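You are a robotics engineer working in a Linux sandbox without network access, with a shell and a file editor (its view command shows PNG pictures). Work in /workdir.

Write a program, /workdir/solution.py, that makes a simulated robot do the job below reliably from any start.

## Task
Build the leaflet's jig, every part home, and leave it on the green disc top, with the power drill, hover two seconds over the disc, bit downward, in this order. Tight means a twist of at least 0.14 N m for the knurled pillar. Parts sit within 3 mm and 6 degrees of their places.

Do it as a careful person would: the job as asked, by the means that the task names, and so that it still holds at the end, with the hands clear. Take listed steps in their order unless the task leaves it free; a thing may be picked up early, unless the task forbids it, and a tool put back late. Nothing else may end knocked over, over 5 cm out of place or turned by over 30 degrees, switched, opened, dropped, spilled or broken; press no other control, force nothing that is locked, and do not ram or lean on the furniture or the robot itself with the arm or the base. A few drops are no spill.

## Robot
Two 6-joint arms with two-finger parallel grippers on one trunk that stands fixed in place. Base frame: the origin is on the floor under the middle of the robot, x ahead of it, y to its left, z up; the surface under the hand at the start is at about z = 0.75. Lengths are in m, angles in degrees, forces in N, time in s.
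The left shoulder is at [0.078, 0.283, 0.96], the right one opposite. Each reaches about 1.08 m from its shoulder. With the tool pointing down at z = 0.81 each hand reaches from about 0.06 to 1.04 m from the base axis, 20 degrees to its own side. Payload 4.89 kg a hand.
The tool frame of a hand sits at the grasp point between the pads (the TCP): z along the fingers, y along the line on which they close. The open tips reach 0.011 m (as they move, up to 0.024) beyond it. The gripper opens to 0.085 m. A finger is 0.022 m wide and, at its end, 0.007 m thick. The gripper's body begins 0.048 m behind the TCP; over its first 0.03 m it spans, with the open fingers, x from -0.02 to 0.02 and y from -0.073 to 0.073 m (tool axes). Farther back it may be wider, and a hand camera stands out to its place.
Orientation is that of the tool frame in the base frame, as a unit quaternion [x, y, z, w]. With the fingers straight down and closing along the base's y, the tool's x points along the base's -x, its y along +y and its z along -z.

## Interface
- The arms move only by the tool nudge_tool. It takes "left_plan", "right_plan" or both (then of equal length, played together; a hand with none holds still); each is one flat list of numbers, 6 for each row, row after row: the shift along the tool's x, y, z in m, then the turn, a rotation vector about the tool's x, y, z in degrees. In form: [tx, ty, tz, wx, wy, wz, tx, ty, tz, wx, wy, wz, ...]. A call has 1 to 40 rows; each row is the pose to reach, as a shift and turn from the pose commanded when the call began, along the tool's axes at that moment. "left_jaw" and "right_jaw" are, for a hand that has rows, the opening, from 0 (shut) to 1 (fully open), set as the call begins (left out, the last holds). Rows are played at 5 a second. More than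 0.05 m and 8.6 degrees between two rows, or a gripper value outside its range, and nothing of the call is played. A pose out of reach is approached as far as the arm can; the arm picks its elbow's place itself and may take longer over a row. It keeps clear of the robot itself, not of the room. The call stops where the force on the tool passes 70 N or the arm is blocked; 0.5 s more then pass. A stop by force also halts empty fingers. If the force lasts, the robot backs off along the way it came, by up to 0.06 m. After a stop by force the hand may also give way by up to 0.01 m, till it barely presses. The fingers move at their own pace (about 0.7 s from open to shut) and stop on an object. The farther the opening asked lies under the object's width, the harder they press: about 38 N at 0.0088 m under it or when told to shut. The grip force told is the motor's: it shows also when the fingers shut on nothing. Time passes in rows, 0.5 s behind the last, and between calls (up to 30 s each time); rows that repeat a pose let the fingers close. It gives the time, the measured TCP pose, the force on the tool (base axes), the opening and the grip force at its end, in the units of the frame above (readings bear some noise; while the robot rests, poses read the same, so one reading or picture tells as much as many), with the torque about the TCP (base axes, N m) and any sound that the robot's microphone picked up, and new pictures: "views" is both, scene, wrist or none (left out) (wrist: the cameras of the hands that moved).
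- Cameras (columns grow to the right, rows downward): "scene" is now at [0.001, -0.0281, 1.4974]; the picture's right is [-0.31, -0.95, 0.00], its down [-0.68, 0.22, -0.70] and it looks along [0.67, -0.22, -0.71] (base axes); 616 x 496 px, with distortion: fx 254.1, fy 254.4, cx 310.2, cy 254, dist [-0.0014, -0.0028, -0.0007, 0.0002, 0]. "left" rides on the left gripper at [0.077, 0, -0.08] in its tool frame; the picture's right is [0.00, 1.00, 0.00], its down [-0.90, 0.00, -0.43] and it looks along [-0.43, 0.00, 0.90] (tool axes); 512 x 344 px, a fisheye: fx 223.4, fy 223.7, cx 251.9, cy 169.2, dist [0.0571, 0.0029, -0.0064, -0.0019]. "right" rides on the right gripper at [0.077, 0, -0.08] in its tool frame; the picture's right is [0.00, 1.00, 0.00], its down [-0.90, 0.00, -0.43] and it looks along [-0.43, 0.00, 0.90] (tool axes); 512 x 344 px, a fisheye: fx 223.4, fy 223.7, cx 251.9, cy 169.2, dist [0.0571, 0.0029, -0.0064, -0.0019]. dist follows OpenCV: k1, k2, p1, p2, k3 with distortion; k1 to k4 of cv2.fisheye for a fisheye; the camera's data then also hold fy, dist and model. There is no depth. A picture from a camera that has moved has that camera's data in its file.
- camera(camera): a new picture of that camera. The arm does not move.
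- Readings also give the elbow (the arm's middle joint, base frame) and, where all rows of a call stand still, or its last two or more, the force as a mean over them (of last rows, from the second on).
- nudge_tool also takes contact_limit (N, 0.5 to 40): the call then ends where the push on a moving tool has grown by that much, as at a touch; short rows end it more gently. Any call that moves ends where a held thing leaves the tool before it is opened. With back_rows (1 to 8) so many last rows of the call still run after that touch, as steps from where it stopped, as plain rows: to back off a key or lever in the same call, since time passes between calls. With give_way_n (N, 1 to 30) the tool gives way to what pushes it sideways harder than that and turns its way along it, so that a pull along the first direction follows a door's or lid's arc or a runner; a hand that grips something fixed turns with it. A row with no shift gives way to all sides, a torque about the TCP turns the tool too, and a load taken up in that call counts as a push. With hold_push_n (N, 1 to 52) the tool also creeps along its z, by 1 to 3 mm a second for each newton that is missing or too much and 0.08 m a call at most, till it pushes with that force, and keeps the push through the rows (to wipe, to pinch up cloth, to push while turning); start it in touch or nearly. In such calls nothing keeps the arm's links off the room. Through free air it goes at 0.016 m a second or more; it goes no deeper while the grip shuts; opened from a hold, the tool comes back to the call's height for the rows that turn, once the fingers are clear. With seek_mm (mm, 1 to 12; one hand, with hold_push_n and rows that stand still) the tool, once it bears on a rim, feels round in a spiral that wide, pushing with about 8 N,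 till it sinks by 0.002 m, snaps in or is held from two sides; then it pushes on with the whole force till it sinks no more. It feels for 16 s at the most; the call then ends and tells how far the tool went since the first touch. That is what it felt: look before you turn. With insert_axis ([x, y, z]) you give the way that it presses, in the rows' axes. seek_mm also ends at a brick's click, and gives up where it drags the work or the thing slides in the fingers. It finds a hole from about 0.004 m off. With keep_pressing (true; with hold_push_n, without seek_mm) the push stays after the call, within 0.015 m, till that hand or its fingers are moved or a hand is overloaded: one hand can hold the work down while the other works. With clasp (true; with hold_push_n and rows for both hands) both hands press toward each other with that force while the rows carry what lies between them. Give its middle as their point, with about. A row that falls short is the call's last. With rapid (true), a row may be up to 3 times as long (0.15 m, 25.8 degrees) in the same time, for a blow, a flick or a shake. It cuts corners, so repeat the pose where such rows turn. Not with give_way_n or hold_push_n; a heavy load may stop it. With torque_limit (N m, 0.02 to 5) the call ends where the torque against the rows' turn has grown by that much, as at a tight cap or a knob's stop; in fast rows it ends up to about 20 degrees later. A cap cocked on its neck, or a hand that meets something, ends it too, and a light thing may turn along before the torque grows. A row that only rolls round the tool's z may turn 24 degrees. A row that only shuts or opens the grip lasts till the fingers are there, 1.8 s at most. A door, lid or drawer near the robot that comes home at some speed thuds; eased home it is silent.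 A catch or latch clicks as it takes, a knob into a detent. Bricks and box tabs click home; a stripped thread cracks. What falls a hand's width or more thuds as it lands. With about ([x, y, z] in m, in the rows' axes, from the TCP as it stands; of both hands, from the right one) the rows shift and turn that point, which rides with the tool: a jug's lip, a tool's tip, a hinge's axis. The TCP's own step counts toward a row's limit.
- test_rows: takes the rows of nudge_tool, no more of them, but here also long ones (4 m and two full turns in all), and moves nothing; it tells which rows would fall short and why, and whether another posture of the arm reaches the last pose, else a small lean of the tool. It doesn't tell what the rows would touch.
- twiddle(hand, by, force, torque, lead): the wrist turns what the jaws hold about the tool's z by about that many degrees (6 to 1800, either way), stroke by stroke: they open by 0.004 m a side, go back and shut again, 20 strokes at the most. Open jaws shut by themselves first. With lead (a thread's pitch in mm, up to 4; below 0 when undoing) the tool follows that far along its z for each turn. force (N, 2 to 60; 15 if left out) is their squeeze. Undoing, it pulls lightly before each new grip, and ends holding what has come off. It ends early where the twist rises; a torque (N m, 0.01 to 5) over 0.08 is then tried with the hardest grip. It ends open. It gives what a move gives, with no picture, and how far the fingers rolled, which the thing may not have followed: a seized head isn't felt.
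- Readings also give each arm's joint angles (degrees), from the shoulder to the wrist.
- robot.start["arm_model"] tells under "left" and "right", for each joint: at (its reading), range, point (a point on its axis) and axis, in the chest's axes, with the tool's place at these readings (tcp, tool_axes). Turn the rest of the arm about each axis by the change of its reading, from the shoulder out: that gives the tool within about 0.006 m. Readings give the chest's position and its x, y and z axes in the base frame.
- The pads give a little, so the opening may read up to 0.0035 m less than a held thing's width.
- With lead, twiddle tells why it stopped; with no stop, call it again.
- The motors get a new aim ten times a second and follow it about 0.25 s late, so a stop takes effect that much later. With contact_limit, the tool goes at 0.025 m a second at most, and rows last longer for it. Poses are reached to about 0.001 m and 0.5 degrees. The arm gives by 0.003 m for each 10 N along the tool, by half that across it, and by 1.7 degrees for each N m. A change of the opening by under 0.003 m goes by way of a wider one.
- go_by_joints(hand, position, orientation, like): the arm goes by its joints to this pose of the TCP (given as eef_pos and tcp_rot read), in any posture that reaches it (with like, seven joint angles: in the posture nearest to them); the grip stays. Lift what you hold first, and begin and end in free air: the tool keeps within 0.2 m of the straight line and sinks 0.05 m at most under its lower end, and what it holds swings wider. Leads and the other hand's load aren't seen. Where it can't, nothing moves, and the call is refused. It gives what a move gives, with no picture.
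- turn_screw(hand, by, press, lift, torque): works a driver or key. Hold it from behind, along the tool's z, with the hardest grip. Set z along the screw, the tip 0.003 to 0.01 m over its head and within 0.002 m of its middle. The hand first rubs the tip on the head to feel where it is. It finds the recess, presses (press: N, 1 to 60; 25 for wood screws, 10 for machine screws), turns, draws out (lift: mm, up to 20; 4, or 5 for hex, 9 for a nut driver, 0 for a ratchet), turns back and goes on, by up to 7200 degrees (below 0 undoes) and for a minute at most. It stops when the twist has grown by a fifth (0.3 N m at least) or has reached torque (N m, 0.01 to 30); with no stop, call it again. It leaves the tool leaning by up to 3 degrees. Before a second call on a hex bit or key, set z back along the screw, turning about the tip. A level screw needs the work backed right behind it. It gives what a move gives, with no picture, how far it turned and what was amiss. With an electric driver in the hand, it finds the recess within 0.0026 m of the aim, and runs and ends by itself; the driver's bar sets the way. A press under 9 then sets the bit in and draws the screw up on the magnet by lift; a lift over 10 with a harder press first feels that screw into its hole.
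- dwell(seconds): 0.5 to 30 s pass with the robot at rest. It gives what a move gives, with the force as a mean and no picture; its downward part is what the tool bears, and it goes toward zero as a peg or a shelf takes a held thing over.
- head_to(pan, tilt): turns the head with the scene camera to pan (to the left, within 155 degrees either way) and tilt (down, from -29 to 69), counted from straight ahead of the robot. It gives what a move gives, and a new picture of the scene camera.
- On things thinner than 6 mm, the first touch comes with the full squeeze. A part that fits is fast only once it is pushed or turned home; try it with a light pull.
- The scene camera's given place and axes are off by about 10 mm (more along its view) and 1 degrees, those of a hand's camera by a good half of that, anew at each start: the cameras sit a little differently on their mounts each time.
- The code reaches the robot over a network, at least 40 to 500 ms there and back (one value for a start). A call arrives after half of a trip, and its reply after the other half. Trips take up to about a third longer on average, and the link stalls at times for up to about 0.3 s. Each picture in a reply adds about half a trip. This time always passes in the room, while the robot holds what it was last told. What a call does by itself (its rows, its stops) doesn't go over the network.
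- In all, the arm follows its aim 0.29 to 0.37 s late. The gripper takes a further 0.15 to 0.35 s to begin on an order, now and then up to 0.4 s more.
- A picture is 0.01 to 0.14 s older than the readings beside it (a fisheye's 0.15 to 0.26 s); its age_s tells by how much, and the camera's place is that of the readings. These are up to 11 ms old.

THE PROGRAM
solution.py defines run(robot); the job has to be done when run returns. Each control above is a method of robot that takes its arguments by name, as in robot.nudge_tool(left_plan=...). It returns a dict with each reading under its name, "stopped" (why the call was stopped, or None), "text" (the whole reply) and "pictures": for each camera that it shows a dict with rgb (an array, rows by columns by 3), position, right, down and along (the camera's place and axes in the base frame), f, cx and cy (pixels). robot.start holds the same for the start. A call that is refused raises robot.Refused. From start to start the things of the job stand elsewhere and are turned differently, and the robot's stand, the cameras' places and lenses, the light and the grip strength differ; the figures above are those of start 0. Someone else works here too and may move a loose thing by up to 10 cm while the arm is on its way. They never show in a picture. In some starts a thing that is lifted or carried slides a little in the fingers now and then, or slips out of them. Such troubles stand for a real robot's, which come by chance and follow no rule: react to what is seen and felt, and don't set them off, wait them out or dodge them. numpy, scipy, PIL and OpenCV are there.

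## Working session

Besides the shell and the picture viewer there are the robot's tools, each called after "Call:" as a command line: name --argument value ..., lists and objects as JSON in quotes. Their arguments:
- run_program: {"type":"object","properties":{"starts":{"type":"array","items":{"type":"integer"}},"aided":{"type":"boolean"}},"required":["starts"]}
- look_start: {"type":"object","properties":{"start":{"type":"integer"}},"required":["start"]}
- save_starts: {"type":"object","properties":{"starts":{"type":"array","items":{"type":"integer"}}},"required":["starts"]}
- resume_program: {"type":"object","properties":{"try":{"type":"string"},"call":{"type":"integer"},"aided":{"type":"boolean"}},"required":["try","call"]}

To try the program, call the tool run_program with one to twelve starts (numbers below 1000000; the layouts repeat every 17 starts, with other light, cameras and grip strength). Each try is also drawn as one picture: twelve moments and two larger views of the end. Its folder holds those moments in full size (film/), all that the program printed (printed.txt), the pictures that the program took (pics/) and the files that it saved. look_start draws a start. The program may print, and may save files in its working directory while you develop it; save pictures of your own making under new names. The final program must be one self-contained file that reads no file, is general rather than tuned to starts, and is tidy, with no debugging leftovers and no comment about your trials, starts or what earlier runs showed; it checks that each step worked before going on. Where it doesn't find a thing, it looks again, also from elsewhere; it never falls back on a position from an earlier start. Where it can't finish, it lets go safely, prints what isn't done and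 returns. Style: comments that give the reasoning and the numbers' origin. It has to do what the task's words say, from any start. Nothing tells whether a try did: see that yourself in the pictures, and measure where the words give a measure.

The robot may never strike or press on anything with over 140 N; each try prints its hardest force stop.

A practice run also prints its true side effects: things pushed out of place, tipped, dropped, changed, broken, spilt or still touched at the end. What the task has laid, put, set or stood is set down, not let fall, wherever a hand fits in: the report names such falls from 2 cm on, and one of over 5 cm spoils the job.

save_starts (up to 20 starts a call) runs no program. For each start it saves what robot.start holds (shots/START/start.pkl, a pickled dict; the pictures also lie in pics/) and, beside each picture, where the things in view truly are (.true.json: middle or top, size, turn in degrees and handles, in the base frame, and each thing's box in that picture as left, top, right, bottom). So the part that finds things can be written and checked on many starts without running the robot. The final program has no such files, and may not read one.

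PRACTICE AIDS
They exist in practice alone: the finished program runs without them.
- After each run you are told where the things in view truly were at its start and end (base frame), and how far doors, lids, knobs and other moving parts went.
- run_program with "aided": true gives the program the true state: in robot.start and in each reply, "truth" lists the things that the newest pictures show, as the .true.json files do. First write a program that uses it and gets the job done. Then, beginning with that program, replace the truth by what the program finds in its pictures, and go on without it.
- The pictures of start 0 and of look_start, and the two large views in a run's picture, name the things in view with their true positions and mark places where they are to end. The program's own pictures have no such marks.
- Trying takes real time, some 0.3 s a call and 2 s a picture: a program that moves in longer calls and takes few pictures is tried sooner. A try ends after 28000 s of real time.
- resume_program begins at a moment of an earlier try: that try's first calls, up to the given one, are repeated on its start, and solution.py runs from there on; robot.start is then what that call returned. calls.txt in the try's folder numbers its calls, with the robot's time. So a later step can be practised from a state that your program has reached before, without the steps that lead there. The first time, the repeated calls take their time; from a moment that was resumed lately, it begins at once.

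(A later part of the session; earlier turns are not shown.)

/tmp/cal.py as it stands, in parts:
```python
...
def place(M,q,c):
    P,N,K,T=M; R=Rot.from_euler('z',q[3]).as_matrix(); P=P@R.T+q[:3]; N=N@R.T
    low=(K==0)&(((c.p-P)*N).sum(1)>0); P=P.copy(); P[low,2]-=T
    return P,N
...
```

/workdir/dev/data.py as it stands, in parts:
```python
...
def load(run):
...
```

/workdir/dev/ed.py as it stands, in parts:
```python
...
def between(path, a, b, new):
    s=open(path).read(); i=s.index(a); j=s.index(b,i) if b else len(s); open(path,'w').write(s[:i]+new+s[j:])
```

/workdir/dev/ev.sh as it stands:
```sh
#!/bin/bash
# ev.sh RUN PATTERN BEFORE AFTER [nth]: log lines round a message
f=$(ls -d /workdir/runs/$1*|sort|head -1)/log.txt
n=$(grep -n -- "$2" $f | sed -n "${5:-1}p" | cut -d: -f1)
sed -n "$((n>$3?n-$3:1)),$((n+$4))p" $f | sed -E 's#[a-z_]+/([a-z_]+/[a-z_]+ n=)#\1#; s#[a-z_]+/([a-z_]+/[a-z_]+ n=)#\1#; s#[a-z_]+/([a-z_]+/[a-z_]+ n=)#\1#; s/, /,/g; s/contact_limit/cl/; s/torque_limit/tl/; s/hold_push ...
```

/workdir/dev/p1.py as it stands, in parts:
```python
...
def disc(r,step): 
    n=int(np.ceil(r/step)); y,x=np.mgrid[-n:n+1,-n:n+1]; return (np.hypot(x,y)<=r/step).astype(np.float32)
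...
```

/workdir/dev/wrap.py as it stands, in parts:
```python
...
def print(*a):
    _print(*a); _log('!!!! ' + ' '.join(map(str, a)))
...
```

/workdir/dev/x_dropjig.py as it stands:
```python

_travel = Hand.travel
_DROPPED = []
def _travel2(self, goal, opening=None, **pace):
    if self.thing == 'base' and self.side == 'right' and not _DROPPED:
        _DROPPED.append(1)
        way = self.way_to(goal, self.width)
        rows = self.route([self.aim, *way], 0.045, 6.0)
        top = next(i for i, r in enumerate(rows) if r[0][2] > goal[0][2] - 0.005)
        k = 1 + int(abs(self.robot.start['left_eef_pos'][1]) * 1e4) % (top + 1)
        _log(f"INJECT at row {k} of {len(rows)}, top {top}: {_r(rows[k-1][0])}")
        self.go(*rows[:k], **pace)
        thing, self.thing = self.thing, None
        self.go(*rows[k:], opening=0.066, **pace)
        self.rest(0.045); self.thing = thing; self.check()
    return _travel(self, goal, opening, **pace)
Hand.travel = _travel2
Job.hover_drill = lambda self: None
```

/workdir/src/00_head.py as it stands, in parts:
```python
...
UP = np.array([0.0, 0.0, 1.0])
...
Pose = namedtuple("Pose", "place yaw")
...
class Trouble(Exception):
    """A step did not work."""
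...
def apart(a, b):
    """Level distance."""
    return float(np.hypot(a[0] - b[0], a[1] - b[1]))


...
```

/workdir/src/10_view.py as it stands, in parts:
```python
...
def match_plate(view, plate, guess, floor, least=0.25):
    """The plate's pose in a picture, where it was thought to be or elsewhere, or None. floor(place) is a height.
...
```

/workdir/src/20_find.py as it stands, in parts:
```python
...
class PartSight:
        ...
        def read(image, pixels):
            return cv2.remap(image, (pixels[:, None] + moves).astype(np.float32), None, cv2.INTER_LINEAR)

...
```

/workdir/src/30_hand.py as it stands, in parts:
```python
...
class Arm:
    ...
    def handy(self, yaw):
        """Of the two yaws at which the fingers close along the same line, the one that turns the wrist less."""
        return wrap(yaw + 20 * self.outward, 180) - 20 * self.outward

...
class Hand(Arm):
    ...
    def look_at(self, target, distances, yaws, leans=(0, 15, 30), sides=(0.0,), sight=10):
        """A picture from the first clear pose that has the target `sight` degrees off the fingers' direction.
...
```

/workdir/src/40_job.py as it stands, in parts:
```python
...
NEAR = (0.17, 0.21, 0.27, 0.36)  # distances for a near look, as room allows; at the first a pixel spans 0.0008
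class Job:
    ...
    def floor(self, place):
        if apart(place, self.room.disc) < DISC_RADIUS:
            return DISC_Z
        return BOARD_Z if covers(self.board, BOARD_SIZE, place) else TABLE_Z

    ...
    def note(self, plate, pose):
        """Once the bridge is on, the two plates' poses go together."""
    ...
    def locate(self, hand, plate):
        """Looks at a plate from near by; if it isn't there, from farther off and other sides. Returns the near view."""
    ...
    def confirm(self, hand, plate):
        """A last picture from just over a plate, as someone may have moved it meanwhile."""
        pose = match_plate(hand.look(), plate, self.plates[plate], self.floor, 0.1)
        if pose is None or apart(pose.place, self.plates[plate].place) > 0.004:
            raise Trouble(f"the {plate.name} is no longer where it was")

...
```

```bash
cd /workdir; for s in 60 61 62 63 64 65; do echo == $s; grep INJECT runs/030_start$s/log.txt; sed -n '/INJECT/,$p' runs/030_start$s/log.txt | grep TRUE | grep -v power | head -7 | cut -c9-; done; for s in 62 64; do W=200 dev/ev.sh 030_start$s "fingers missed" 12 3; done; W=200 dev/ev.sh 030_start64 "did not go in" 14 2
```

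```text
== 60
INJECT at row 2 of 19, top 5: [0.6646, 0.1666, 0.8911]
TRUE jig base [0.674, 0.137, 0.777] yaw 19.0 tilt 0
TRUE jig bridge [0.674, 0.138, 0.804] yaw 19.0 tilt 0
TRUE knurled pillar [0.732, 0.158, 0.794] yaw 81.0 tilt 0
TRUE drill bush [0.695, 0.145, 0.81] yaw 17.0 tilt 0
TRUE knurled pillar [0.616, 0.116, 0.794] yaw -151.0 tilt 0
TRUE drill bush [0.653, 0.13, 0.81] yaw -93.0 tilt 0
== 61
INJECT at row 6 of 24, top 5: [0.5677, 0.2153, 1.04]
TRUE jig base [0.589, 0.151, 0.777] yaw 35.0 tilt 0
TRUE jig bridge [0.59, 0.151, 0.804] yaw 35.0 tilt 0
TRUE knurled pillar [0.639, 0.186, 0.794] yaw -169.0 tilt 0
TRUE drill bush [0.607, 0.163, 0.81] yaw -13.0 tilt 0
TRUE knurled pillar [0.538, 0.115, 0.794] yaw 161.0 tilt 0
TRUE drill bush [0.572, 0.138, 0.81] yaw 66.0 tilt 0
== 62
INJECT at row 2 of 25, top 5: [0.6207, 0.219, 0.8913]
TRUE jig base [0.614, 0.219, 0.777] yaw 38.0 tilt 0
TRUE jig bridge [0.614, 0.218, 0.804] yaw 38.0 tilt 0
TRUE knurled pillar [0.565, 0.181, 0.794] yaw 18.0 tilt 0
TRUE drill bush [0.631, 0.232, 0.81] yaw 106.0 tilt 0
TRUE knurled pillar [0.663, 0.257, 0.794] yaw 124.0 tilt 0
TRUE drill bush [0.596, 0.205, 0.81] yaw -75.0 tilt 0
== 63
INJECT at row 14 of 29, top 14: [0.7571, 0.066, 1.0253]
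TRUE jig base [0.746, 0.088, 0.799] yaw -93.0 tilt 119
TRUE jig bridge [0.729, 0.168, 0.788] yaw -117.0 tilt 180
TRUE knurled pillar [0.728, 0.031, 0.775] yaw 52.0 tilt 119
TRUE drill bush [0.739, 0.187, 0.782] yaw -117.0 tilt 180
TRUE knurled pillar [0.734, 0.15, 0.808] yaw -132.0 tilt 119
TRUE drill bush [0.719, 0.148, 0.782] yaw 176.0 tilt 180
== 64
INJECT at row 1 of 19, top 7: [0.6577, 0.226, 0.8441]
TRUE jig base [0.663, 0.206, 0.777] yaw 32.0 tilt 0
TRUE jig bridge [0.663, 0.205, 0.804] yaw 33.0 tilt 0
TRUE knurled pillar [0.611, 0.172, 0.794] yaw 163.0 tilt 0
TRUE drill bush [0.682, 0.217, 0.81] yaw 11.0 tilt 0
TRUE knurled pillar [0.716, 0.239, 0.794] yaw 141.0 tilt 0
TRUE drill bush [0.645, 0.194, 0.81] yaw -126.0 tilt 0
== 65
INJECT at row 5 of 25, top 5: [0.6263, 0.2127, 1.0025]
TRUE jig base [0.633, 0.224, 0.777] yaw 31.0 tilt 0
TRUE jig bridge [0.628, 0.218, 0.838] yaw 28.0 tilt 35
TRUE knurled pillar [0.687, 0.255, 0.794] yaw 98.0 tilt 0
TRUE drill bush [0.609, 0.208, 0.831] yaw -178.0 tilt 35
TRUE knurled pillar [0.58, 0.192, 0.794] yaw -150.0 tilt 0
TRUE drill bush [0.641, 0.225, 0.856] yaw -177.0 tilt 35
439.7 l travel/go n=14  p=[0.6029,0.1411,0.8596] yaw=0.1 lean=0.4 F=[0.2,0.0,0.1] T=[-0.03,-0.01,0.0] w=0.0855 g=0.0 
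view 30
442.4 l travel/go n=7  p=[0.5186,0.1471,0.8358] yaw=-44.9 lean=0.3 F=[0.0,0.0,0.1] T=[-0.01,-0.01,0.0] w=0.0855 g=0.1 
view 31
fit_part [0.525,0.1422,0.768] tilt 0 az 0 [0.46,0.51] 
448.4 l travel/go n=3 0.046 p=[0.524,0.1431,0.8376] yaw=-29.9 lean=0.2 F=[-0.4,0.6,1.0] T=[0.02,0.01,-0.01] w=0.0464 g=0.1 
view 32
score approach_part 0.54
450.1 l approach_part/go n=2  p=[0.5248,0.1422,0.8182] yaw=-29.9 lean=0.2 F=[-0.8,-0.1,0.0] T=[0.03,0.0,-0.01] w=0.0464 g=0.1 
453.5 l feel/go n=12 {'cl': 6} p=[0.5243,0.1415,0.7875] yaw=-29.9 lean=0.2 F=[-0.8,0.4,-0.3] T=[-0.01,0.0,0.02] w=0.0464 g=0.1 
455.6 l grasp/rest n=3 0.015 p=[0.5242,0.1415,0.7875] yaw=-29.9 lean=0.2 F=[-0.2,-0.1,-0.1] T=[-0.01,0.03,-0.01] w=0.0142 g=0.0 
457.7 l grasp/rest n=3 0.046 p=[0.5242,0.1415,0.7875] yaw=-29.9 lean=0.2 F=[0.2,-0.0,0.3] T=[0.0,-0.01,-0.02] w=0.0467 g=0.1 
!!!! fit bush: the fingers missed the bush 1
459.2 l withdraw/go n=3  p=[0.5237,0.1412,0.8293] yaw=-29.9 lean=0.6 F=[0.2,0.2,-0.8] T=[-0.01,0.02,-0.02] w=0.0467 g=0.0 
462.3 l travel/go n=10  p=[0.7469,0.217,0.8978] yaw=-98.9 lean=0.2 F=[-0.1,-0.3,-0.2] T=[0.0,0.01,-0.03] w=0.0467 g=0.0 
464.4 l look_at/rest n=3 0.085 p=[0.7468,0.2168,0.8976] yaw=-98.9 lean=0.2 F=[-0.0,-0.0,0.0] T=[0.0,-0.03,0.0] w=0.0852 g=0.1 
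540.7 l travel/go n=8  p=[0.6008,0.2789,0.8587] yaw=-0.1 lean=0.2 F=[-1.0,0.5,0.4] T=[0.02,-0.02,-0.03] w=0.0849 g=0.1 
view 49
543.1 l travel/go n=7  p=[0.5181,0.2838,0.8359] yaw=-45.0 lean=0.1 F=[0.5,0.2,-0.3] T=[-0.07,0.01,0.0] w=0.0849 g=0.0 
view 50
fit_part [0.524,0.2783,0.768] tilt 0 az 0 [0.55,0.48] 
550.0 l travel/go n=7 0.046 p=[0.5242,0.2787,0.8381] yaw=0.1 lean=0.0 F=[0.2,-0.7,-0.1] T=[0.0,-0.01,-0.03] w=0.0465 g=0.0 
view 51
score approach_part 0.52
551.6 l approach_part/go n=3  p=[0.5236,0.2781,0.8186] yaw=0.1 lean=0.0 F=[0.5,-0.2,0.3] T=[0.03,-0.03,0.0] w=0.0465 g=0.0 
554.8 l feel/go n=12 {'cl': 6} p=[0.5243,0.2784,0.7875] yaw=0.1 lean=0.0 F=[-0.2,0.3,0.5] T=[0.01,-0.01,0.0] w=0.0465 g=0.1 
556.7 l grasp/rest n=3 0.015 p=[0.5243,0.2784,0.7875] yaw=0.1 lean=0.0 F=[0.0,-0.2,0.0] T=[0.0,-0.01,0.0] w=0.0146 g=0.0 
558.6 l grasp/rest n=3 0.046 p=[0.5243,0.2784,0.7875] yaw=0.1 lean=0.0 F=[-0.1,-0.1,0.1] T=[-0.02,-0.04,0.02] w=0.0462 g=0.1 
!!!! fit bush: the fingers missed the bush 1
560.0 l withdraw/go n=3  p=[0.5247,0.278,0.827] yaw=0.1 lean=0.1 F=[-0.2,0.0,-0.2] T=[-0.03,0.04,-0.02] w=0.0462 g=0.0 
563.6 l travel/go n=14  p=[0.7556,0.3177,0.8989] yaw=-96.8 lean=0.3 F=[-0.6,-0.1,-0.4] T=[-0.03,-0.01,0.0] w=0.0462 g=0.1 
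565.5 l look_at/rest n=3 0.085 p=[0.7555,0.3177,0.8989] yaw=-96.6 lean=0.3 F=[0.0,-0.0,0.0] T=[0.01,0.04,0.02] w=0.0852 g=0.0 
view 19
score approach_part 0.25
109.8 l approach_part/go n=2  p=[0.606,0.4034,0.8258] yaw=0.1 lean=0.2 F=[0.7,0.3,-0.1] T=[0.0,0.02,-0.03] w=0.0457 g=0.1 
112.8 l feel/go n=11 {'cl': 6} p=[0.6065,0.4034,0.7955] yaw=0.1 lean=0.2 F=[0.2,-0.1,0.4] T=[-0.02,-0.04,0.03] w=0.0457 g=0.1 
114.7 l grasp/rest n=3 0.016 p=[0.6066,0.4037,0.7957] yaw=0.1 lean=0.2 F=[-0.0,0.9,0.4] T=[0.02,0.01,-0.02] w=0.0249 g=21.1 
116.2 l carry_low/go n=3  p=[0.606,0.4035,0.8146] yaw=0.1 lean=0.2 F=[0.2,0.9,-0.5] T=[-0.02,-0.01,-0.03] w=0.0249 g=21.4 
123.6 l carry_low/go n=20 {'cl': 4} p=[0.7586,0.4286,0.8309] yaw=28.8 lean=0.2 F=[-0.4,0.0,-0.8] T=[0.01,-0.03,0.0] w=0.0252 g=21.8 
124.9 l carry_low/go n=2 {'cl': 4} p=[0.7669,0.4297,0.8308] yaw=30.3 lean=0.2 F=[0.3,0.1,-0.2] T=[0.01,-0.02,0.03] w=0.0252 g=21.9 
view 20
TRUE knurled pillar [0.765,0.429,0.807] yaw 30.0 tilt 8
match_plate [0.7669,0.367,0.784] -90.1 [0.53,0.26,0.23,0.54]
126.3 l enter/go n=2  p=[0.7678,0.4295,0.8306] yaw=30.3 lean=0.2 F=[0.4,0.6,-0.7] T=[0.02,0.02,-0.02] w=0.0252 g=22.1 
127.6 l feel/go n=8 {'cl': 4} p=[0.7679,0.4294,0.8288] yaw=30.3 lean=0.2 F=[-0.4,-0.5,0.6] T=[0.0,-0.02,0.02] w=0.0252 g=22.2 ["row 3: touch
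144.9 l enter/rest n=4 {'push': 6,'seek_mm': 4} p=[0.7639,0.4265,0.8263] yaw=29.7 lean=0.4 F=[0.3,0.6,5.2] T=[-0.05,-0.07,0.0] w=0.0248 g=21.7 ['the left tool went since the first touch: [-0.0041,-0.0
!!!! fit pillar: the pillar 1 did not go in
149.7 l put_back/go n=20  p=[0.6125,0.4044,0.8221] yaw=1.6 lean=0.3 F=[-0.6,-0.2,-0.3] T=[-0.01,0.0,0.02] w=0.0248 g=21.5 
150.8 l set_down/go n=2  p=[0.6066,0.4035,0.8229] yaw=-0.1 lean=0.2 F=[-0.1,0.3,-0.1] T=[0.01,-0.02,0.01] w=0.0248 g=21.0 
```

```bash
cd /workdir; W=170 dev/ev.sh 026_start51 "base slipped" 9 10; cat dev/q14.py | head -30; python3 - <<'EOF'
import json,glob,re
L=open('/workdir/runs/029_start110/calls.txt').read().split('\n')
fs=sorted(glob.glob('/workdir/runs/029_start110/pics/*.json'))
for f in fs[-32:-10]:
    j=json.load(open(f)); print(f.split('/')[-1], [round(v,3) for v in j['position']])
EOF
```

```text
view 85
match_plate [0.6049,0.2163,0.811] 41.4 [0.43,0.27,0.31,0.38]
863.6 r take_plate/go n=2  p=[0.6046,0.2151,0.8211] yaw=41.3 lean=0.3 F=[-0.5,0.9,0.3] T=[0.02,-0.02,-0.02] w=0.0707 g=0.1 
866.6 r feel/go n=11 {'cl': 6} p=[0.6061,0.2142,0.7923] yaw=41.3 lean=0.3 F=[0.8,0.1,0.6] T=[0.0,0.01,0.0] w=0.0696 g=0.1 
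868.4 r grasp/rest n=3 0.044 p=[0.6055,0.2146,0.7931] yaw=41.3 lean=0.2 F=[-0.7,2.3,1.0] T=[0.01,-0.15,-0.01] w=0.0539 g=36.6 
869.7 r move_base/go n=3  p=[0.6054,0.2135,0.8179] yaw=41.4 lean=0.1 F=[-0.2,-0.6,-7.5] T=[-0.01,-0.02,-0.02] w=0.0539 g=36.8 
873.7 r travel/go n=26  p=[0.5054,0.2281,0.9637] yaw=41.3 lean=0.2 F=[0.3,0.3,-0.2] T=[0.0,0.08,0.01] w=0.0438 g=0.1 ['row 7: the held thing left the tool
875.0 r check/rest n=3  p=[0.5055,0.2279,0.9634] yaw=41.5 lean=0.4 F=[-0.0,0.1,-0.1] T=[-0.01,0.0,0.0] w=0.0438 g=0.0 
876.8 r let_go/rest n=3 0.07 p=[0.5055,0.2279,0.9634] yaw=41.5 lean=0.4 F=[-0.1,-0.1,-0.1] T=[0.04,-0.02,-0.02] w=0.0701 g=0.0 
!!!! jig to disc: the base slipped out of the fingers
878.4 r travel/go n=4  p=[0.54,0.2591,0.8783] yaw=41.5 lean=0.4 F=[-1.1,0.4,0.0] T=[-0.01,0.03,-0.01] w=0.0701 g=0.0 
view 86
TRUE jig base [0.601,0.214,0.777] yaw 41.0 tilt 0
TRUE jig bridge [0.601,0.213,0.804] yaw 42.0 tilt 0
TRUE knurled pillar [0.554,0.173,0.794] yaw 172.0 tilt 0
TRUE drill bush [0.617,0.228,0.81] yaw 109.0 tilt 0
TRUE knurled pillar [0.647,0.255,0.794] yaw 112.0 tilt 0
TRUE drill bush [0.584,0.199,0.81] yaw -133.0 tilt 0
match_plate None [0.0,0.0,0.0]
880.8 r travel/go n=7  p=[0.5084,0.2525,1.008] yaw=81.4 lean=0.4 F=[0.7,-0.1,-0.1] T=[-0.02,0.0,0.0] w=0.0706 g=0.1 
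import re,glob,numpy as np
for f in sorted(glob.glob('/workdir/runs/0[12]*/log.txt')):
    L=open(f).read().split('\n')
    P=lambda l: np.array(eval(re.search(r'p=(\[.*?\])',l)[1]))
    for i,l in enumerate(L):
        if 'grasp/rest' in l: g=l; gi=i
        m=re.search(r'the (pillar|bush) \d (slipped|shifted|met some)',l)
        if m:
            prev=[x for x in L[:i] if re.match(r'\d',x) and 'check' not in x and 'withdraw' not in x][-1]
            if 'carry_low' not in prev: continue
            before={x for x in L[:i] if 'TRUE' in x and m[1] in x}
            nxt=[x.split('TRUE ')[1] for x in L[i:i+60] if 'TRUE' in x and m[1] in x and x not in before and '0.794]' not in x and '0.81]' not in x][:1]
            b=[x for x in L[:i] if 'TRUE jig board' in x][-1]; b=np.array(eval(re.search(r'\[.*?\]',b)[0]))*(1,1,0)
            q=np.array(eval(re.search(r'\[.*?\]',nxt[0])[0]))-b if nxt else None
            print(f.split('/')[-2],m[1],m[2],'from',np.round(P(g)-b,3),'stop',np.round(P(prev)-b,3),re.search(r'yaw=\S+',prev)[0],re.search(r'w=\S+',prev)[0],'->',q if q is None else np.round(q,3),nxt and nxt[0].split('tilt')[1])
297_left.json [0.817, 0.244, 0.977]
300_left.json [0.58, -0.086, 0.94]
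302_left.json [0.52, -0.024, 0.916]
304_left.json [0.504, -0.085, 0.919]
313_left.json [0.777, 0.122, 0.946]
327_left.json [0.687, 0.163, 1.092]
329_left.json [0.803, 0.187, 0.978]
331_left.json [0.784, 0.143, 0.922]
344_right.json [0.679, 0.097, 0.979]
346_right.json [0.643, 0.075, 0.922]
357_left.json [0.69, 0.16, 1.098]
359_left.json [0.722, -0.06, 0.961]
361_left.json [0.728, -0.095, 1.089]
363_left.json [0.694, 0.06, 0.978]
365_left.json [0.649, 0.043, 0.921]
377_right.json [0.679, 0.1, 0.981]
380_right.json [0.645, 0.073, 0.92]
391_right.json [0.78, -0.524, 1.205]
394_left.json [0.698, 0.162, 1.095]
396_left.json [0.769, 0.011, 1.062]
398_left.json [0.863, 0.179, 1.061]
401_left.json [0.748, -0.1, 1.077]
```

```bash
cd /workdir; cat > /tmp/e3.py <<'EOF'
import sys; sys.path.insert(0,'/workdir/dev')
from ed import sub, between
p='/workdir/src/40_job.py'
between(p,'    def locate(self, hand, plate):','    def confirm(self','''    def locate(self, hand, plate):
        """Looks at a plate from near by, and returns that view.

        If it isn't there, the hand looks from farther off and other sides, then over all the board and the disc.
        """
        for middle, distances, off in ((None, NEAR, 0), (None, (0.3, 0.38, 0.45), 40), (None, (0.38, 0.45), -30),
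                                       (self.board.place, (0.38, 0.45), 0), (self.room.disc, (0.3, 0.38), 0)):
            guess = self.plates[plate]
            if middle is not None:
                guess = Pose(middle + UP * (guess.place[2] - self.floor(guess.place)), guess.yaw)
            for _ in range(2):  # a plate that is found elsewhere gets another look
                yaws = np.add((hand.handy(guess.yaw), -45 * hand.outward, 0), off)
                view = hand.look_at(guess.place, distances, yaws, sides=(0.0, 0.06, -0.06))
                pose = view and match_plate(view, plate, guess, self.floor)
                if not pose:
                    break
                self.note(plate, pose)
                if apart(pose.place, guess.place) < 0.03 and distances is NEAR:
                    return view
                guess, distances, off = pose, NEAR, 0
        raise Trouble(f"the {plate.name} is not in sight")

''')
EOF
python3 /tmp/e3.py; ./build.sh dev dev/x_dropjig.py
```

```text
2029 solution.py
```

Call:
run_program --starts '[66,67,68,69,70,71,72,73]' --aided true

```text
start 66: the program ran to its end; ended at 650 s after 295 calls; force stops 0; side effects: none; picture: runs/031_start66/film.png
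truly, at the start (base frame, m): green disc top top [0.757, -0.474, 0.997], turned 2.0 degrees; jig base middle [0.765, 0.21, 0.777], turned -90.0 degrees; jig bridge middle [0.682, 0.21, 0.776], turned -90.0 degrees; knurled pillar middle [0.503, 0.287, 0.771], turned 108.0 degrees; drill bush middle [0.533, 0.223, 0.762], turned 114.0 degrees; knurled pillar middle [0.605, 0.245, 0.78], turned 0.0 degrees; drill bush middle [0.501, -0.046, 0.762], turned 50.0 degrees; power drill middle [0.866, -0.059, 0.888], turned 177.0 degrees; round green disc middle [0.757, -0.474, 0.888], turned 2.0 degrees
truly, at the end (base frame, m): green disc top top [0.757, -0.474, 0.997], turned 2.0 degrees; jig base middle [0.715, -0.003, 0.757], turned 20.0 degrees; jig bridge middle [0.714, -0.003, 0.784], turned 20.0 degrees; knurled pillar middle [0.773, 0.018, 0.774], turned 180.0 degrees; drill bush middle [0.694, -0.01, 0.79], turned 132.0 degrees; knurled pillar middle [0.656, -0.024, 0.774], turned 140.0 degrees; drill bush middle [0.735, 0.005, 0.79], turned 70.0 degrees; power drill middle [0.866, -0.059, 0.888], turned 177.0 degrees; round green disc middle [0.757, -0.474, 0.888], turned 2.0 degrees
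truly, parts that move: drill chuck turns from 0 (shut) to 360 (open) degrees: 0 at the start, 0 to 8.1 on the way, 8.1 at the end; drill torque collar turns from 0 (shut) to 240 (open) degrees: 240 at the start, 240 to 240 on the way, 240 at the end; drill speed switch slides from 0 (shut) to 12 (open) mm: 0 at the start, 0 to 0 on the way, 0 at the end; drill trigger slides from 0 (shut) to 9 (open) mm: -0 at the start, -0 to -0 on the way, -0 at the end; battery release button turns from 0 (shut) to 12 (open) degrees: -0 at the start, -0 to -0 on the way, -0 at the end; drill direction switch slides from -5 (shut) to 5 (open) mm: 5 at the start, 5 to 5 on the way, 5 at the end
jig to disc: the base slipped out of the fingers
jig to disc: there is no room to grip the base
jig to disc: there is no room to grip the base
jig to disc: there is no room to grip the base
jig to disc: there is no room to grip the base
jig to disc: there is no room to grip the base
jig to disc: there is no room to grip the base
jig to disc: there is no room to grip the base
Not done: jig to disc, <lambda>

start 67: the program ran to its end; ended at 685 s after 328 calls; force stops 0; side effects: none; picture: runs/031_start67/film.png
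truly, at the start (base frame, m): green disc top top [0.731, -0.406, 0.997], turned -4.0 degrees; jig base middle [0.715, 0.26, 0.777], turned -90.0 degrees; jig bridge middle [0.632, 0.26, 0.776], turned -90.0 degrees; knurled pillar middle [0.457, 0.247, 0.771], turned 10.0 degrees; drill bush middle [0.458, 0.086, 0.762], turned 87.0 degrees; knurled pillar middle [0.555, 0.295, 0.78], turned 0.0 degrees; drill bush middle [0.446, 0.295, 0.762], turned 72.0 degrees; power drill middle [0.925, 0.015, 0.888], turned 174.0 degrees; round green disc middle [0.731, -0.406, 0.888], turned -4.0 degrees
truly, at the end (base frame, m): green disc top top [0.731, -0.406, 0.997], turned -4.0 degrees; jig base middle [0.628, 0.083, 0.757], turned 4.0 degrees; jig bridge middle [0.628, 0.082, 0.784], turned 4.0 degrees; knurled pillar middle [0.69, 0.087, 0.774], turned 144.0 degrees; drill bush middle [0.65, 0.084, 0.79], turned 90.0 degrees; knurled pillar middle [0.566, 0.078, 0.774], turned 129.0 degrees; drill bush middle [0.606, 0.08, 0.79], turned 72.0 degrees; power drill middle [0.925, 0.015, 0.888], turned 174.0 degrees; round green disc middle [0.731, -0.406, 0.888], turned -4.0 degrees
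truly, parts that move: drill chuck turns from 0 (shut) to 360 (open) degrees: 0 at the start, 0 to 0 on the way, 0 at the end; drill torque collar turns from 0 (shut) to 240 (open) degrees: 240 at the start, 240 to 240 on the way, 240 at the end; drill trigger slides from 0 (shut) to 9 (open) mm: -0 at the start, -0 to -0 on the way, -0 at the end; battery release button turns from 0 (shut) to 12 (open) degrees: -0 at the start, -0 to -0 on the way, -0 at the end; drill speed switch slides from 0 (shut) to 12 (open) mm: 0 at the start, 0 to 0 on the way, 0 at the end; drill direction switch slides from -5 (shut) to 5 (open) mm: 5 at the start, 5 to 5 on the way, 5 at the end
jig to disc: the base slipped out of the fingers
jig to disc: there is no room to grip the base
jig to disc: the fingers met something on the way to the base
jig to disc: the fingers met something on the way to the base
jig to disc: the fingers met something on the way to the base
jig to disc: the fingers met something on the way to the base
jig to disc: the fingers met something on the way to the base
jig to disc: the fingers met something on the way to the base
Not done: jig to disc, <lambda>

start 68: the program ran to its end; ended at 850 s after 433 calls; force stops 0; side effects: none; picture: runs/031_start68/film.png
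truly, at the start (base frame, m): green disc top top [0.735, -0.425, 0.997], turned -1.0 degrees; jig base middle [0.715, 0.26, 0.777], turned -90.0 degrees; jig bridge middle [0.632, 0.26, 0.776], turned -90.0 degrees; knurled pillar middle [0.555, 0.355, 0.78], turned 0.0 degrees; drill bush middle [0.521, 0.032, 0.762], turned 64.0 degrees; knurled pillar middle [0.463, 0.342, 0.771], turned 148.0 degrees; drill bush middle [0.448, 0.207, 0.762], turned -125.0 degrees; power drill middle [0.861, 0.141, 0.888], turned 173.0 degrees; round green disc middle [0.736, -0.425, 0.888], turned -1.0 degrees
truly, at the end (base frame, m): green disc top top [0.735, -0.425, 0.997], turned -1.0 degrees; jig base middle [0.741, -0.516, 1.004], turned 0.0 degrees; jig bridge middle [0.742, -0.516, 1.032], turned -1.0 degrees; knurled pillar middle [0.679, -0.515, 1.022], turned 129.0 degrees; drill bush middle [0.764, -0.516, 1.038], turned 66.0 degrees; knurled pillar middle [0.803, -0.516, 1.022], turned 78.0 degrees; drill bush middle [0.72, -0.515, 1.038], turned -179.0 degrees; power drill middle [0.861, 0.141, 0.888], turned 173.0 degrees; round green disc middle [0.736, -0.425, 0.888], turned -1.0 degrees
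truly, parts that move: drill chuck turns from 0 (shut) to 360 (open) degrees: 0 at the start, 0 to 0 on the way, 0 at the end; drill torque collar turns from 0 (shut) to 240 (open) degrees: 240 at the start, 240 to 240 on the way, 240 at the end; drill speed switch slides from 0 (shut) to 12 (open) mm: 0 at the start, 0 to 0 on the way, 0 at the end; drill trigger slides from 0 (shut) to 9 (open) mm: -0 at the start, -0 to -0 on the way, -0 at the end; battery release button turns from 0 (shut) to 12 (open) degrees: -0 at the start, -0 to -0 on the way, -0 at the end; drill direction switch slides from -5 (shut) to 5 (open) mm: 5 at the start, 5 to 5 on the way, 5 at the end
fit pillar: the pillar 1 slipped out of the fingers
fit bridge: there is no room to grip the bridge
fit bridge: the bridge slipped out of the fingers
fit bush: the bush 1 slipped out of the fingers
jig to disc: the base slipped out of the fingers

start 69: the program ran to its end; ended at 860 s after 411 calls; force stops 0; side effects: none; picture: runs/031_start69/film.png
truly, at the start (base frame, m): green disc top top [0.822, -0.344, 0.997], turned 1.0 degrees; jig base middle [0.815, 0.26, 0.777], turned -90.0 degrees; jig bridge middle [0.732, 0.26, 0.776], turned -90.0 degrees; knurled pillar middle [0.542, 0.134, 0.771], turned -170.0 degrees; drill bush middle [0.544, 0.301, 0.762], turned 20.0 degrees; knurled pillar middle [0.538, 0.374, 0.771], turned 143.0 degrees; drill bush middle [0.655, 0.165, 0.77], turned 0.0 degrees; power drill middle [0.978, 0.063, 0.888], turned 176.0 degrees; round green disc middle [0.823, -0.344, 0.888], turned 1.0 degrees
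truly, at the end (base frame, m): green disc top top [0.822, -0.344, 0.997], turned 1.0 degrees; jig base middle [0.757, 0.037, 0.778], turned 17.0 degrees; jig bridge middle [0.766, 0.009, 0.771], turned 17.0 degrees; knurled pillar middle [0.821, 0.039, 0.774], turned 148.0 degrees; drill bush middle [0.789, 0.01, 0.77], turned 21.0 degrees; knurled pillar middle [0.703, 0.003, 0.774], turned 100.0 degrees; drill bush middle [0.747, -0.004, 0.77], turned 17.0 degrees; power drill middle [0.978, 0.063, 0.888], turned 176.0 degrees; round green disc middle [0.823, -0.344, 0.888], turned 1.0 degrees
truly, parts that move: drill chuck turns from 0 (shut) to 360 (open) degrees: 0 at the start, 0 to 0 on the way, 0 at the end; drill torque collar turns from 0 (shut) to 240 (open) degrees: 240 at the start, 240 to 240 on the way, 240 at the end; drill speed switch slides from 0 (shut) to 12 (open) mm: 0 at the start, 0 to 0 on the way, 0 at the end; drill trigger slides from 0 (shut) to 9 (open) mm: -0 at the start, -0 to -0 on the way, -0 at the end; battery release button turns from 0 (shut) to 12 (open) degrees: -0 at the start, -0 to -0 on the way, -0 at the end; drill direction switch slides from -5 (shut) to 5 (open) mm: 5 at the start, 5 to 5 on the way, 5 at the end
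fit bridge: the bridge does not go down over the pins
fit bush: the bush 2 slipped out of the fingers
fit bush: the bush 1 slipped out of the fingers
jig to disc: the base slipped out of the fingers
jig to disc: the bridge is not in sight
jig to disc: the bridge is not in sight
jig to disc: the bridge is not in sight
jig to disc: the bridge is not in sight
jig to disc: the bridge is not in sight
jig to disc: the bridge is not in sight
jig to disc: the bridge is not in sight
Not done: jig to disc, <lambda>

start 70: the program ran to its end; ended at 949 s after 429 calls; force stops 0; side effects: none; picture: runs/031_start70/film.png
truly, at the start (base frame, m): green disc top top [0.824, -0.497, 0.997], turned 1.0 degrees; jig base middle [0.815, 0.21, 0.777], turned -90.0 degrees; jig bridge middle [0.732, 0.21, 0.776], turned -90.0 degrees; knurled pillar middle [0.655, 0.305, 0.78], turned 0.0 degrees; drill bush middle [0.558, 0.302, 0.762], turned -72.0 degrees; knurled pillar middle [0.588, 0.068, 0.771], turned -81.0 degrees; drill bush middle [0.655, 0.115, 0.77], turned 0.0 degrees; power drill middle [1.003, 0.042, 0.888], turned 157.0 degrees; round green disc middle [0.824, -0.497, 0.888], turned 1.0 degrees
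truly, at the end (base frame, m): green disc top top [0.824, -0.497, 0.997], turned 1.0 degrees; jig base middle [0.726, 0.061, 0.771], turned 13.0 degrees; jig bridge middle [0.726, 0.052, 0.797], turned 13.0 degrees; knurled pillar middle [0.666, 0.042, 0.783], turned 143.0 degrees; drill bush middle [0.748, 0.055, 0.804], turned -77.0 degrees; knurled pillar middle [0.787, 0.069, 0.792], turned -13.0 degrees; drill bush middle [0.705, 0.046, 0.801], turned 16.0 degrees; power drill middle [1.003, 0.042, 0.888], turned 157.0 degrees; round green disc middle [0.824, -0.497, 0.888], turned 1.0 degrees
truly, parts that move: drill chuck turns from 0 (shut) to 360 (open) degrees: 0 at the start, 0 to 0 on the way, 0 at the end; drill torque collar turns from 0 (shut) to 240 (open) degrees: 240 at the start, 240 to 240 on the way, 240 at the end; drill speed switch slides from 0 (shut) to 12 (open) mm: 0 at the start, 0 to 0 on the way, 0 at the end; drill trigger slides from 0 (shut) to 9 (open) mm: -0 at the start, -0 to -0 on the way, -0 at the end; battery release button turns from 0 (shut) to 12 (open) degrees: -0 at the start, -0 to -0 on the way, -0 at the end; drill direction switch slides from -5 (shut) to 5 (open) mm: 5 at the start, 5 to 5 on the way, 5 at the end
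fit pillar: the pillar 1 slipped out of the fingers
fit bush: the bush 1 slipped out of the fingers
jig to disc: the base slipped out of the fingers
jig to disc: the bridge is not in sight
jig to disc: the bridge is not in sight
jig to disc: the bridge is not in sight
jig to disc: the bridge is not in sight
jig to disc: the bridge is not in sight
jig to disc: the bridge is not in sight
jig to disc: the bridge is not in sight
Not done: jig to disc, <lambda>

start 71: the program crashed; ended at 685 s after 334 calls; force stops 0; side effects: jig base is still touched; picture: runs/031_start71/film.png
truly, at the start (base frame, m): green disc top top [0.754, -0.404, 0.997], turned 2.0 degrees; jig base middle [0.765, 0.26, 0.777], turned -90.0 degrees; jig bridge middle [0.682, 0.26, 0.776], turned -90.0 degrees; knurled pillar middle [0.526, 0.236, 0.771], turned -79.0 degrees; drill bush middle [0.605, 0.225, 0.77], turned 0.0 degrees; knurled pillar middle [0.505, 0.09, 0.771], turned 124.0 degrees; drill bush middle [0.516, 0.313, 0.762], turned 115.0 degrees; power drill middle [0.851, 0.038, 0.888], turned 151.0 degrees; round green disc middle [0.755, -0.404, 0.888], turned 2.0 degrees
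truly, at the end (base frame, m): green disc top top [0.754, -0.404, 0.997], turned 2.0 degrees; jig base middle [0.65, 0.21, 0.802], turned 39.0 degrees; jig bridge middle [0.651, 0.21, 0.829], turned 39.0 degrees; knurled pillar middle [0.602, 0.171, 0.819], turned 88.0 degrees; drill bush middle [0.634, 0.196, 0.835], turned 39.0 degrees; knurled pillar middle [0.699, 0.249, 0.819], turned 147.0 degrees; drill bush middle [0.668, 0.224, 0.835], turned 91.0 degrees; power drill middle [0.851, 0.038, 0.888], turned 151.0 degrees; round green disc middle [0.755, -0.404, 0.888], turned 2.0 degrees; jig board middle [0.69, 0.26, 0.76], turned -90.0 degrees; battery release button middle [0.783, 0.076, 0.787], turned to -0.0 degrees (shut 0.0, open 12.0); drill battery middle [0.836, 0.047, 0.776], turned 151.0 degrees
truly, parts that move: drill chuck turns from 0 (shut) to 360 (open) degrees: 0 at the start, 0 to 0 on the way, 0 at the end; drill torque collar turns from 0 (shut) to 240 (open) degrees: 240 at the start, 240 to 240 on the way, 240 at the end; drill speed switch slides from 0 (shut) to 12 (open) mm: 0 at the start, 0 to 0 on the way, 0 at the end; drill trigger slides from 0 (shut) to 9 (open) mm: -0 at the start, -0 to -0 on the way, -0 at the end; battery release button turns from 0 (shut) to 12 (open) degrees: -0 at the start, -0 to -0 on the way, -0 at the end; drill direction switch slides from -5 (shut) to 5 (open) mm: 5 at the start, 5 to 5 on the way, 5 at the end
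fit bush: the bush 2 slipped out of the fingers
Traceback (most recent call last):
  File "solution.py", line 2009, in run
    try: _run(_Counting(robot))
         ~~~~^^^^^^^^^^^^^^^^^^
  File "solution.py", line 1897, in run
    while steps and job.attempt(*steps[0]):
                    ~~~~~~~~~~~^^^^^^^^^^^
  File "solution.py", line 1976, in _attempt2
    return _attempt(self, step, *a)
  File "solution.py", line 1231, in attempt
    step(*args)
    ~~~~^^^^^^^
  File "solution.py", line 1814, in jig_to_disc
    self.move_base(hand, Pose(disc + 0.085 * heading(along - 90) + UP * BASE.thick, along), leans)
    ~~~~~~~~~~~~~~^^^^^^^^^^^^^^^^^^^^^^^^^^^^^^^^^^^^^^^^^^^^^^^^^^^^^^^^^^^^^^^^^^^^^^^^^^^^^^^^
  File "solution.py", line 1618, in move_base
    hand.travel(raised(goal, 0.02), swing=6.0)
    ~~~~~~~~~~~^^^^^^^^^^^^^^^^^^^^^^^^^^^^^^^
  File "solution.py", line 2019, in _travel2
    rows = self.route([self.aim, *way], 0.045, 6.0)
                      ^^^^^^^^^^^^^^^^
TypeError: Value after * must be an iterable, not NoneType

start 72: the program ran to its end; ended at 704 s after 281 calls; force stops 0; side effects: none; picture: runs/031_start72/film.png
truly, at the start (base frame, m): green disc top top [0.811, -0.526, 0.997], turned -2.0 degrees; jig base middle [0.815, 0.11, 0.777], turned -90.0 degrees; jig bridge middle [0.732, 0.11, 0.776], turned -90.0 degrees; knurled pillar middle [0.616, -0.095, 0.771], turned -62.0 degrees; drill bush middle [0.585, 0.076, 0.762], turned -20.0 degrees; knurled pillar middle [0.536, 0.203, 0.771], turned 114.0 degrees; drill bush middle [0.655, 0.015, 0.77], turned 0.0 degrees; power drill middle [0.968, -0.051, 0.888], turned 165.0 degrees; round green disc middle [0.812, -0.526, 0.888], turned -2.0 degrees
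truly, at the end (base frame, m): green disc top top [0.811, -0.526, 0.997], turned -2.0 degrees; jig base middle [0.8, -0.61, 1.004], turned 172.0 degrees; jig bridge middle [0.799, -0.61, 1.032], turned 172.0 degrees; knurled pillar middle [0.738, -0.601, 1.022], turned 165.0 degrees; drill bush middle [0.777, -0.607, 1.038], turned 151.0 degrees; knurled pillar middle [0.861, -0.618, 1.022], turned 56.0 degrees; drill bush middle [0.821, -0.613, 1.038], turned 173.0 degrees; power drill middle [0.968, -0.051, 0.888], turned 165.0 degrees; round green disc middle [0.812, -0.526, 0.888], turned -2.0 degrees
truly, parts that move: drill chuck turns from 0 (shut) to 360 (open) degrees: 0 at the start, 0 to 0 on the way, 0 at the end; drill torque collar turns from 0 (shut) to 240 (open) degrees: 240 at the start, 240 to 240 on the way, 240 at the end; drill speed switch slides from 0 (shut) to 12 (open) mm: 0 at the start, 0 to 0 on the way, 0 at the end; drill trigger slides from 0 (shut) to 9 (open) mm: -0 at the start, -0 to -0 on the way, -0 at the end; battery release button turns from 0 (shut) to 12 (open) degrees: -0 at the start, -0 to -0 on the way, -0 at the end; drill direction switch slides from -5 (shut) to 5 (open) mm: 5 at the start, 5 to 5 on the way, 5 at the end
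jig to disc: the base slipped out of the fingers

start 73: the program ran to its end; ended at 1172 s after 507 calls; force stops 0; side effects: none; picture: runs/031_start73/film.png
truly, at the start (base frame, m): green disc top top [0.878, -0.462, 0.997], turned 2.0 degrees; jig base middle [0.865, 0.21, 0.777], turned -90.0 degrees; jig bridge middle [0.782, 0.21, 0.776], turned -90.0 degrees; knurled pillar middle [0.596, 0.313, 0.771], turned 152.0 degrees; drill bush middle [0.636, 0.18, 0.762], turned -162.0 degrees; knurled pillar middle [0.705, 0.245, 0.78], turned 0.0 degrees; drill bush middle [0.71, 0.033, 0.762], turned 155.0 degrees; power drill middle [1.03, -0.005, 0.888], turned 148.0 degrees; round green disc middle [0.878, -0.462, 0.888], turned 2.0 degrees
truly, at the end (base frame, m): green disc top top [0.878, -0.462, 0.997], turned 2.0 degrees; jig base middle [0.789, -0.024, 0.778], turned 26.0 degrees; jig bridge middle [0.801, -0.05, 0.771], turned 25.0 degrees; knurled pillar middle [0.852, -0.013, 0.773], turned -165.0 degrees; drill bush middle [0.784, -0.064, 0.769], turned -160.0 degrees; knurled pillar middle [0.74, -0.066, 0.773], turned -136.0 degrees; drill bush middle [0.823, -0.045, 0.769], turned -160.0 degrees; power drill middle [1.03, -0.005, 0.888], turned 148.0 degrees; round green disc middle [0.878, -0.462, 0.888], turned 2.0 degrees
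truly, parts that move: drill chuck turns from 0 (shut) to 360 (open) degrees: 0 at the start, 0 to 0 on the way, 0 at the end; drill torque collar turns from 0 (shut) to 240 (open) degrees: 240 at the start, 240 to 240 on the way, 240 at the end; drill speed switch slides from 0 (shut) to 12 (open) mm: 0 at the start, 0 to 0 on the way, 0 at the end; drill trigger slides from 0 (shut) to 9 (open) mm: -0 at the start, -0 to -0 on the way, -0 at the end; battery release button turns from 0 (shut) to 12 (open) degrees: -0 at the start, -0 to -0 on the way, -0 at the end; drill direction switch slides from -5 (shut) to 5 (open) mm: 5 at the start, 5 to 5 on the way, 5 at the end
survey: the right camera's pictures of the plates don't agree
survey: the right camera's pictures of the plates don't agree
survey: the right camera's pictures of the plates don't agree
survey: the right camera's pictures of the plates don't agree
survey: the right camera's pictures of the plates don't agree
fit bush: the bush 2 slipped out of the fingers
jig to disc: the base slipped out of the fingers
jig to disc: the bridge is not in sight
jig to disc: the bridge is not in sight
jig to disc: the bridge is not in sight
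jig to disc: the bridge is not in sight
jig to disc: the bridge is not in sight
jig to disc: the bridge is not in sight
jig to disc: the bridge is not in sight
Not done: jig to disc, <lambda>
```

```bash
cd /workdir; sed -i 's#runs/0\[12\]\*#runs/0[123]*#' dev/q14.py; python3 dev/q14.py | cut -c1-170 | tail -32; for s in 66 67 68 69 70 72 73; do grep INJECT runs/031_start$s/log.txt; done
```

```text
020_start5 pillar slipped from [-0.194  0.106  0.787] stop [-0.082  0.053  0.819] yaw=12.6 w=12.6 -> [-0.084  0.053  0.791]  0
021_start12 bush slipped from [-0.086 -0.035  0.796] stop [-0.086 -0.034  0.815] yaw=-0.1 w=-0.1 -> [-0.085 -0.034  0.77 ]  0
021_start12 bush slipped from [-0.085 -0.033  0.796] stop [-0.055 -0.022  0.818] yaw=-17.2 w=-17.2 -> [-0.06  -0.023  0.782]  0
021_start31 bush slipped from [-0.166  0.012  0.788] stop [-0.012  0.018  0.819] yaw=-55.2 w=-55.2 -> [-0.013  0.019  0.782]  0
021_start5 bush slipped from [-0.156 -0.029  0.788] stop [-0.138 -0.022  0.817] yaw=-7.1 w=-7.1 -> [-0.151 -0.027  0.762]  0
022_start34 pillar slipped from [-0.176  0.084  0.787] stop [-0.041  0.034  0.83 ] yaw=-26.2 w=-26.2 -> [-0.06   0.039  0.791]  0
022_start34 bush slipped from [-0.191 -0.052  0.789] stop [-0.052  0.021  0.821] yaw=-52.3 w=-52.3 -> [-0.06   0.018  0.782]  0
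022_start34 bush slipped from [-0.118 -0.227  0.788] stop [-0.118 -0.227  0.811] yaw=-0.1 w=-0.1 -> [-0.119 -0.227  0.762]  0
022_start41 bush slipped from [-0.196 -0.085  0.786] stop [-0.046 -0.048  0.818] yaw=-55.5 w=-55.5 -> [-0.05  -0.049  0.782]  0
026_start51 pillar slipped from [-0.175  0.08   0.786] stop [-0.118  0.06   0.817] yaw=-11.6 w=-11.6 -> [-0.139  0.145  0.763]  116
026_start51 bush slipped from [-0.194 -0.058  0.788] stop [-0.031  0.026  0.819] yaw=-65.1 w=-65.1 -> [-0.052  0.016  0.782]  0
026_start51 bush slipped from [-0.121 -0.234  0.789] stop [-0.188 -0.2    0.862] yaw=-7.9 w=-7.9 -> [-0.126 -0.232  0.762]  0
026_start53 pillar slipped from [-0.155 -0.143  0.788] stop [ 0.033 -0.014  0.834] yaw=-41.5 w=-41.5 -> [ 0.03  -0.018  0.805]  0
027_start49 pillar slipped from [-0.186  0.078  0.787] stop [-0.118  0.042  0.818] yaw=-7.9 w=-7.9 -> [-0.172  0.429  0.013]  116
027_start56 pillar met some from [-0.081 -0.059  0.809] stop [ 0.042 -0.023  0.829] yaw=-37.9 w=-37.9 -> [-0.086 -0.032  0.78 ]  97
028_start45 pillar met some from [-0.086 -0.019  0.797] stop [-0.077 -0.056  0.812] yaw=-90.0 w=-90.0 -> [-0.077 -0.005  0.782]  90
028_start50 pillar met some from [-0.088 -0.043  0.795] stop [-0.077 -0.068  0.813] yaw=-239.8 w=-239.8 -> [-0.079 -0.062  0.791]  0
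028_start58 pillar met some from [-0.095 -0.051  0.796] stop [-0.077 -0.075  0.81 ] yaw=-239.9 w=-239.9 -> [-0.085 -0.065  0.782]  90
031_start68 pillar slipped from [-0.175  0.081  0.788] stop [-0.142  0.069  0.812] yaw=-6.3 w=-6.3 -> [-0.154  0.071  0.771]  0
031_start68 bush slipped from [-0.19  -0.053  0.788] stop [-0.006  0.041  0.819] yaw=-67.2 w=-67.2 -> [-0.026  0.033  0.782]  0
031_start69 bush slipped from [-0.202  0.038  0.788] stop [-0.079  0.008  0.819] yaw=-42.1 w=-42.1 -> [-0.098  0.013  0.782]  0
031_start69 bush slipped from [-0.099  0.012  0.808] stop [-0.099  0.012  0.818] yaw=0.1 w=0.1 -> [-0.098  0.015  0.782]  0
031_start70 pillar slipped from [-0.087  0.096  0.796] stop [-0.087  0.096  0.814] yaw=0.1 w=0.1 -> [-0.085  0.096  0.78 ]  0
031_start70 bush slipped from [-0.181  0.028  0.788] stop [-0.096  0.031  0.819] yaw=-31.0 w=-31.0 -> [-0.115  0.03   0.782]  0
031_start71 bush slipped from [-0.175  0.052  0.789] stop [0.007 0.012 0.819] yaw=-69.0 w=-69.0 -> [-0.015  0.015  0.782]  0
031_start73 bush slipped from [-0.081 -0.175  0.788] stop [-0.08  -0.176  0.813] yaw=-0.3 w=-0.3 -> [-0.081 -0.171  0.762]  0
INJECT at row 6 of 20, top 6: [0.6673, 0.0371, 1.0064]
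INJECT at row 6 of 20, top 6: [0.6302, 0.0909, 1.0066]
INJECT at row 1 of 28, top 6: [0.5801, 0.2107, 0.8503]
INJECT at row 4 of 18, top 5: [0.7201, 0.1256, 0.9646]
INJECT at row 3 of 19, top 7: [0.7158, 0.063, 0.8988]
INJECT at row 2 of 28, top 6: [0.7649, 0.1658, 0.883]
INJECT at row 3 of 19, top 7: [0.769, 0.0672, 0.901]
```

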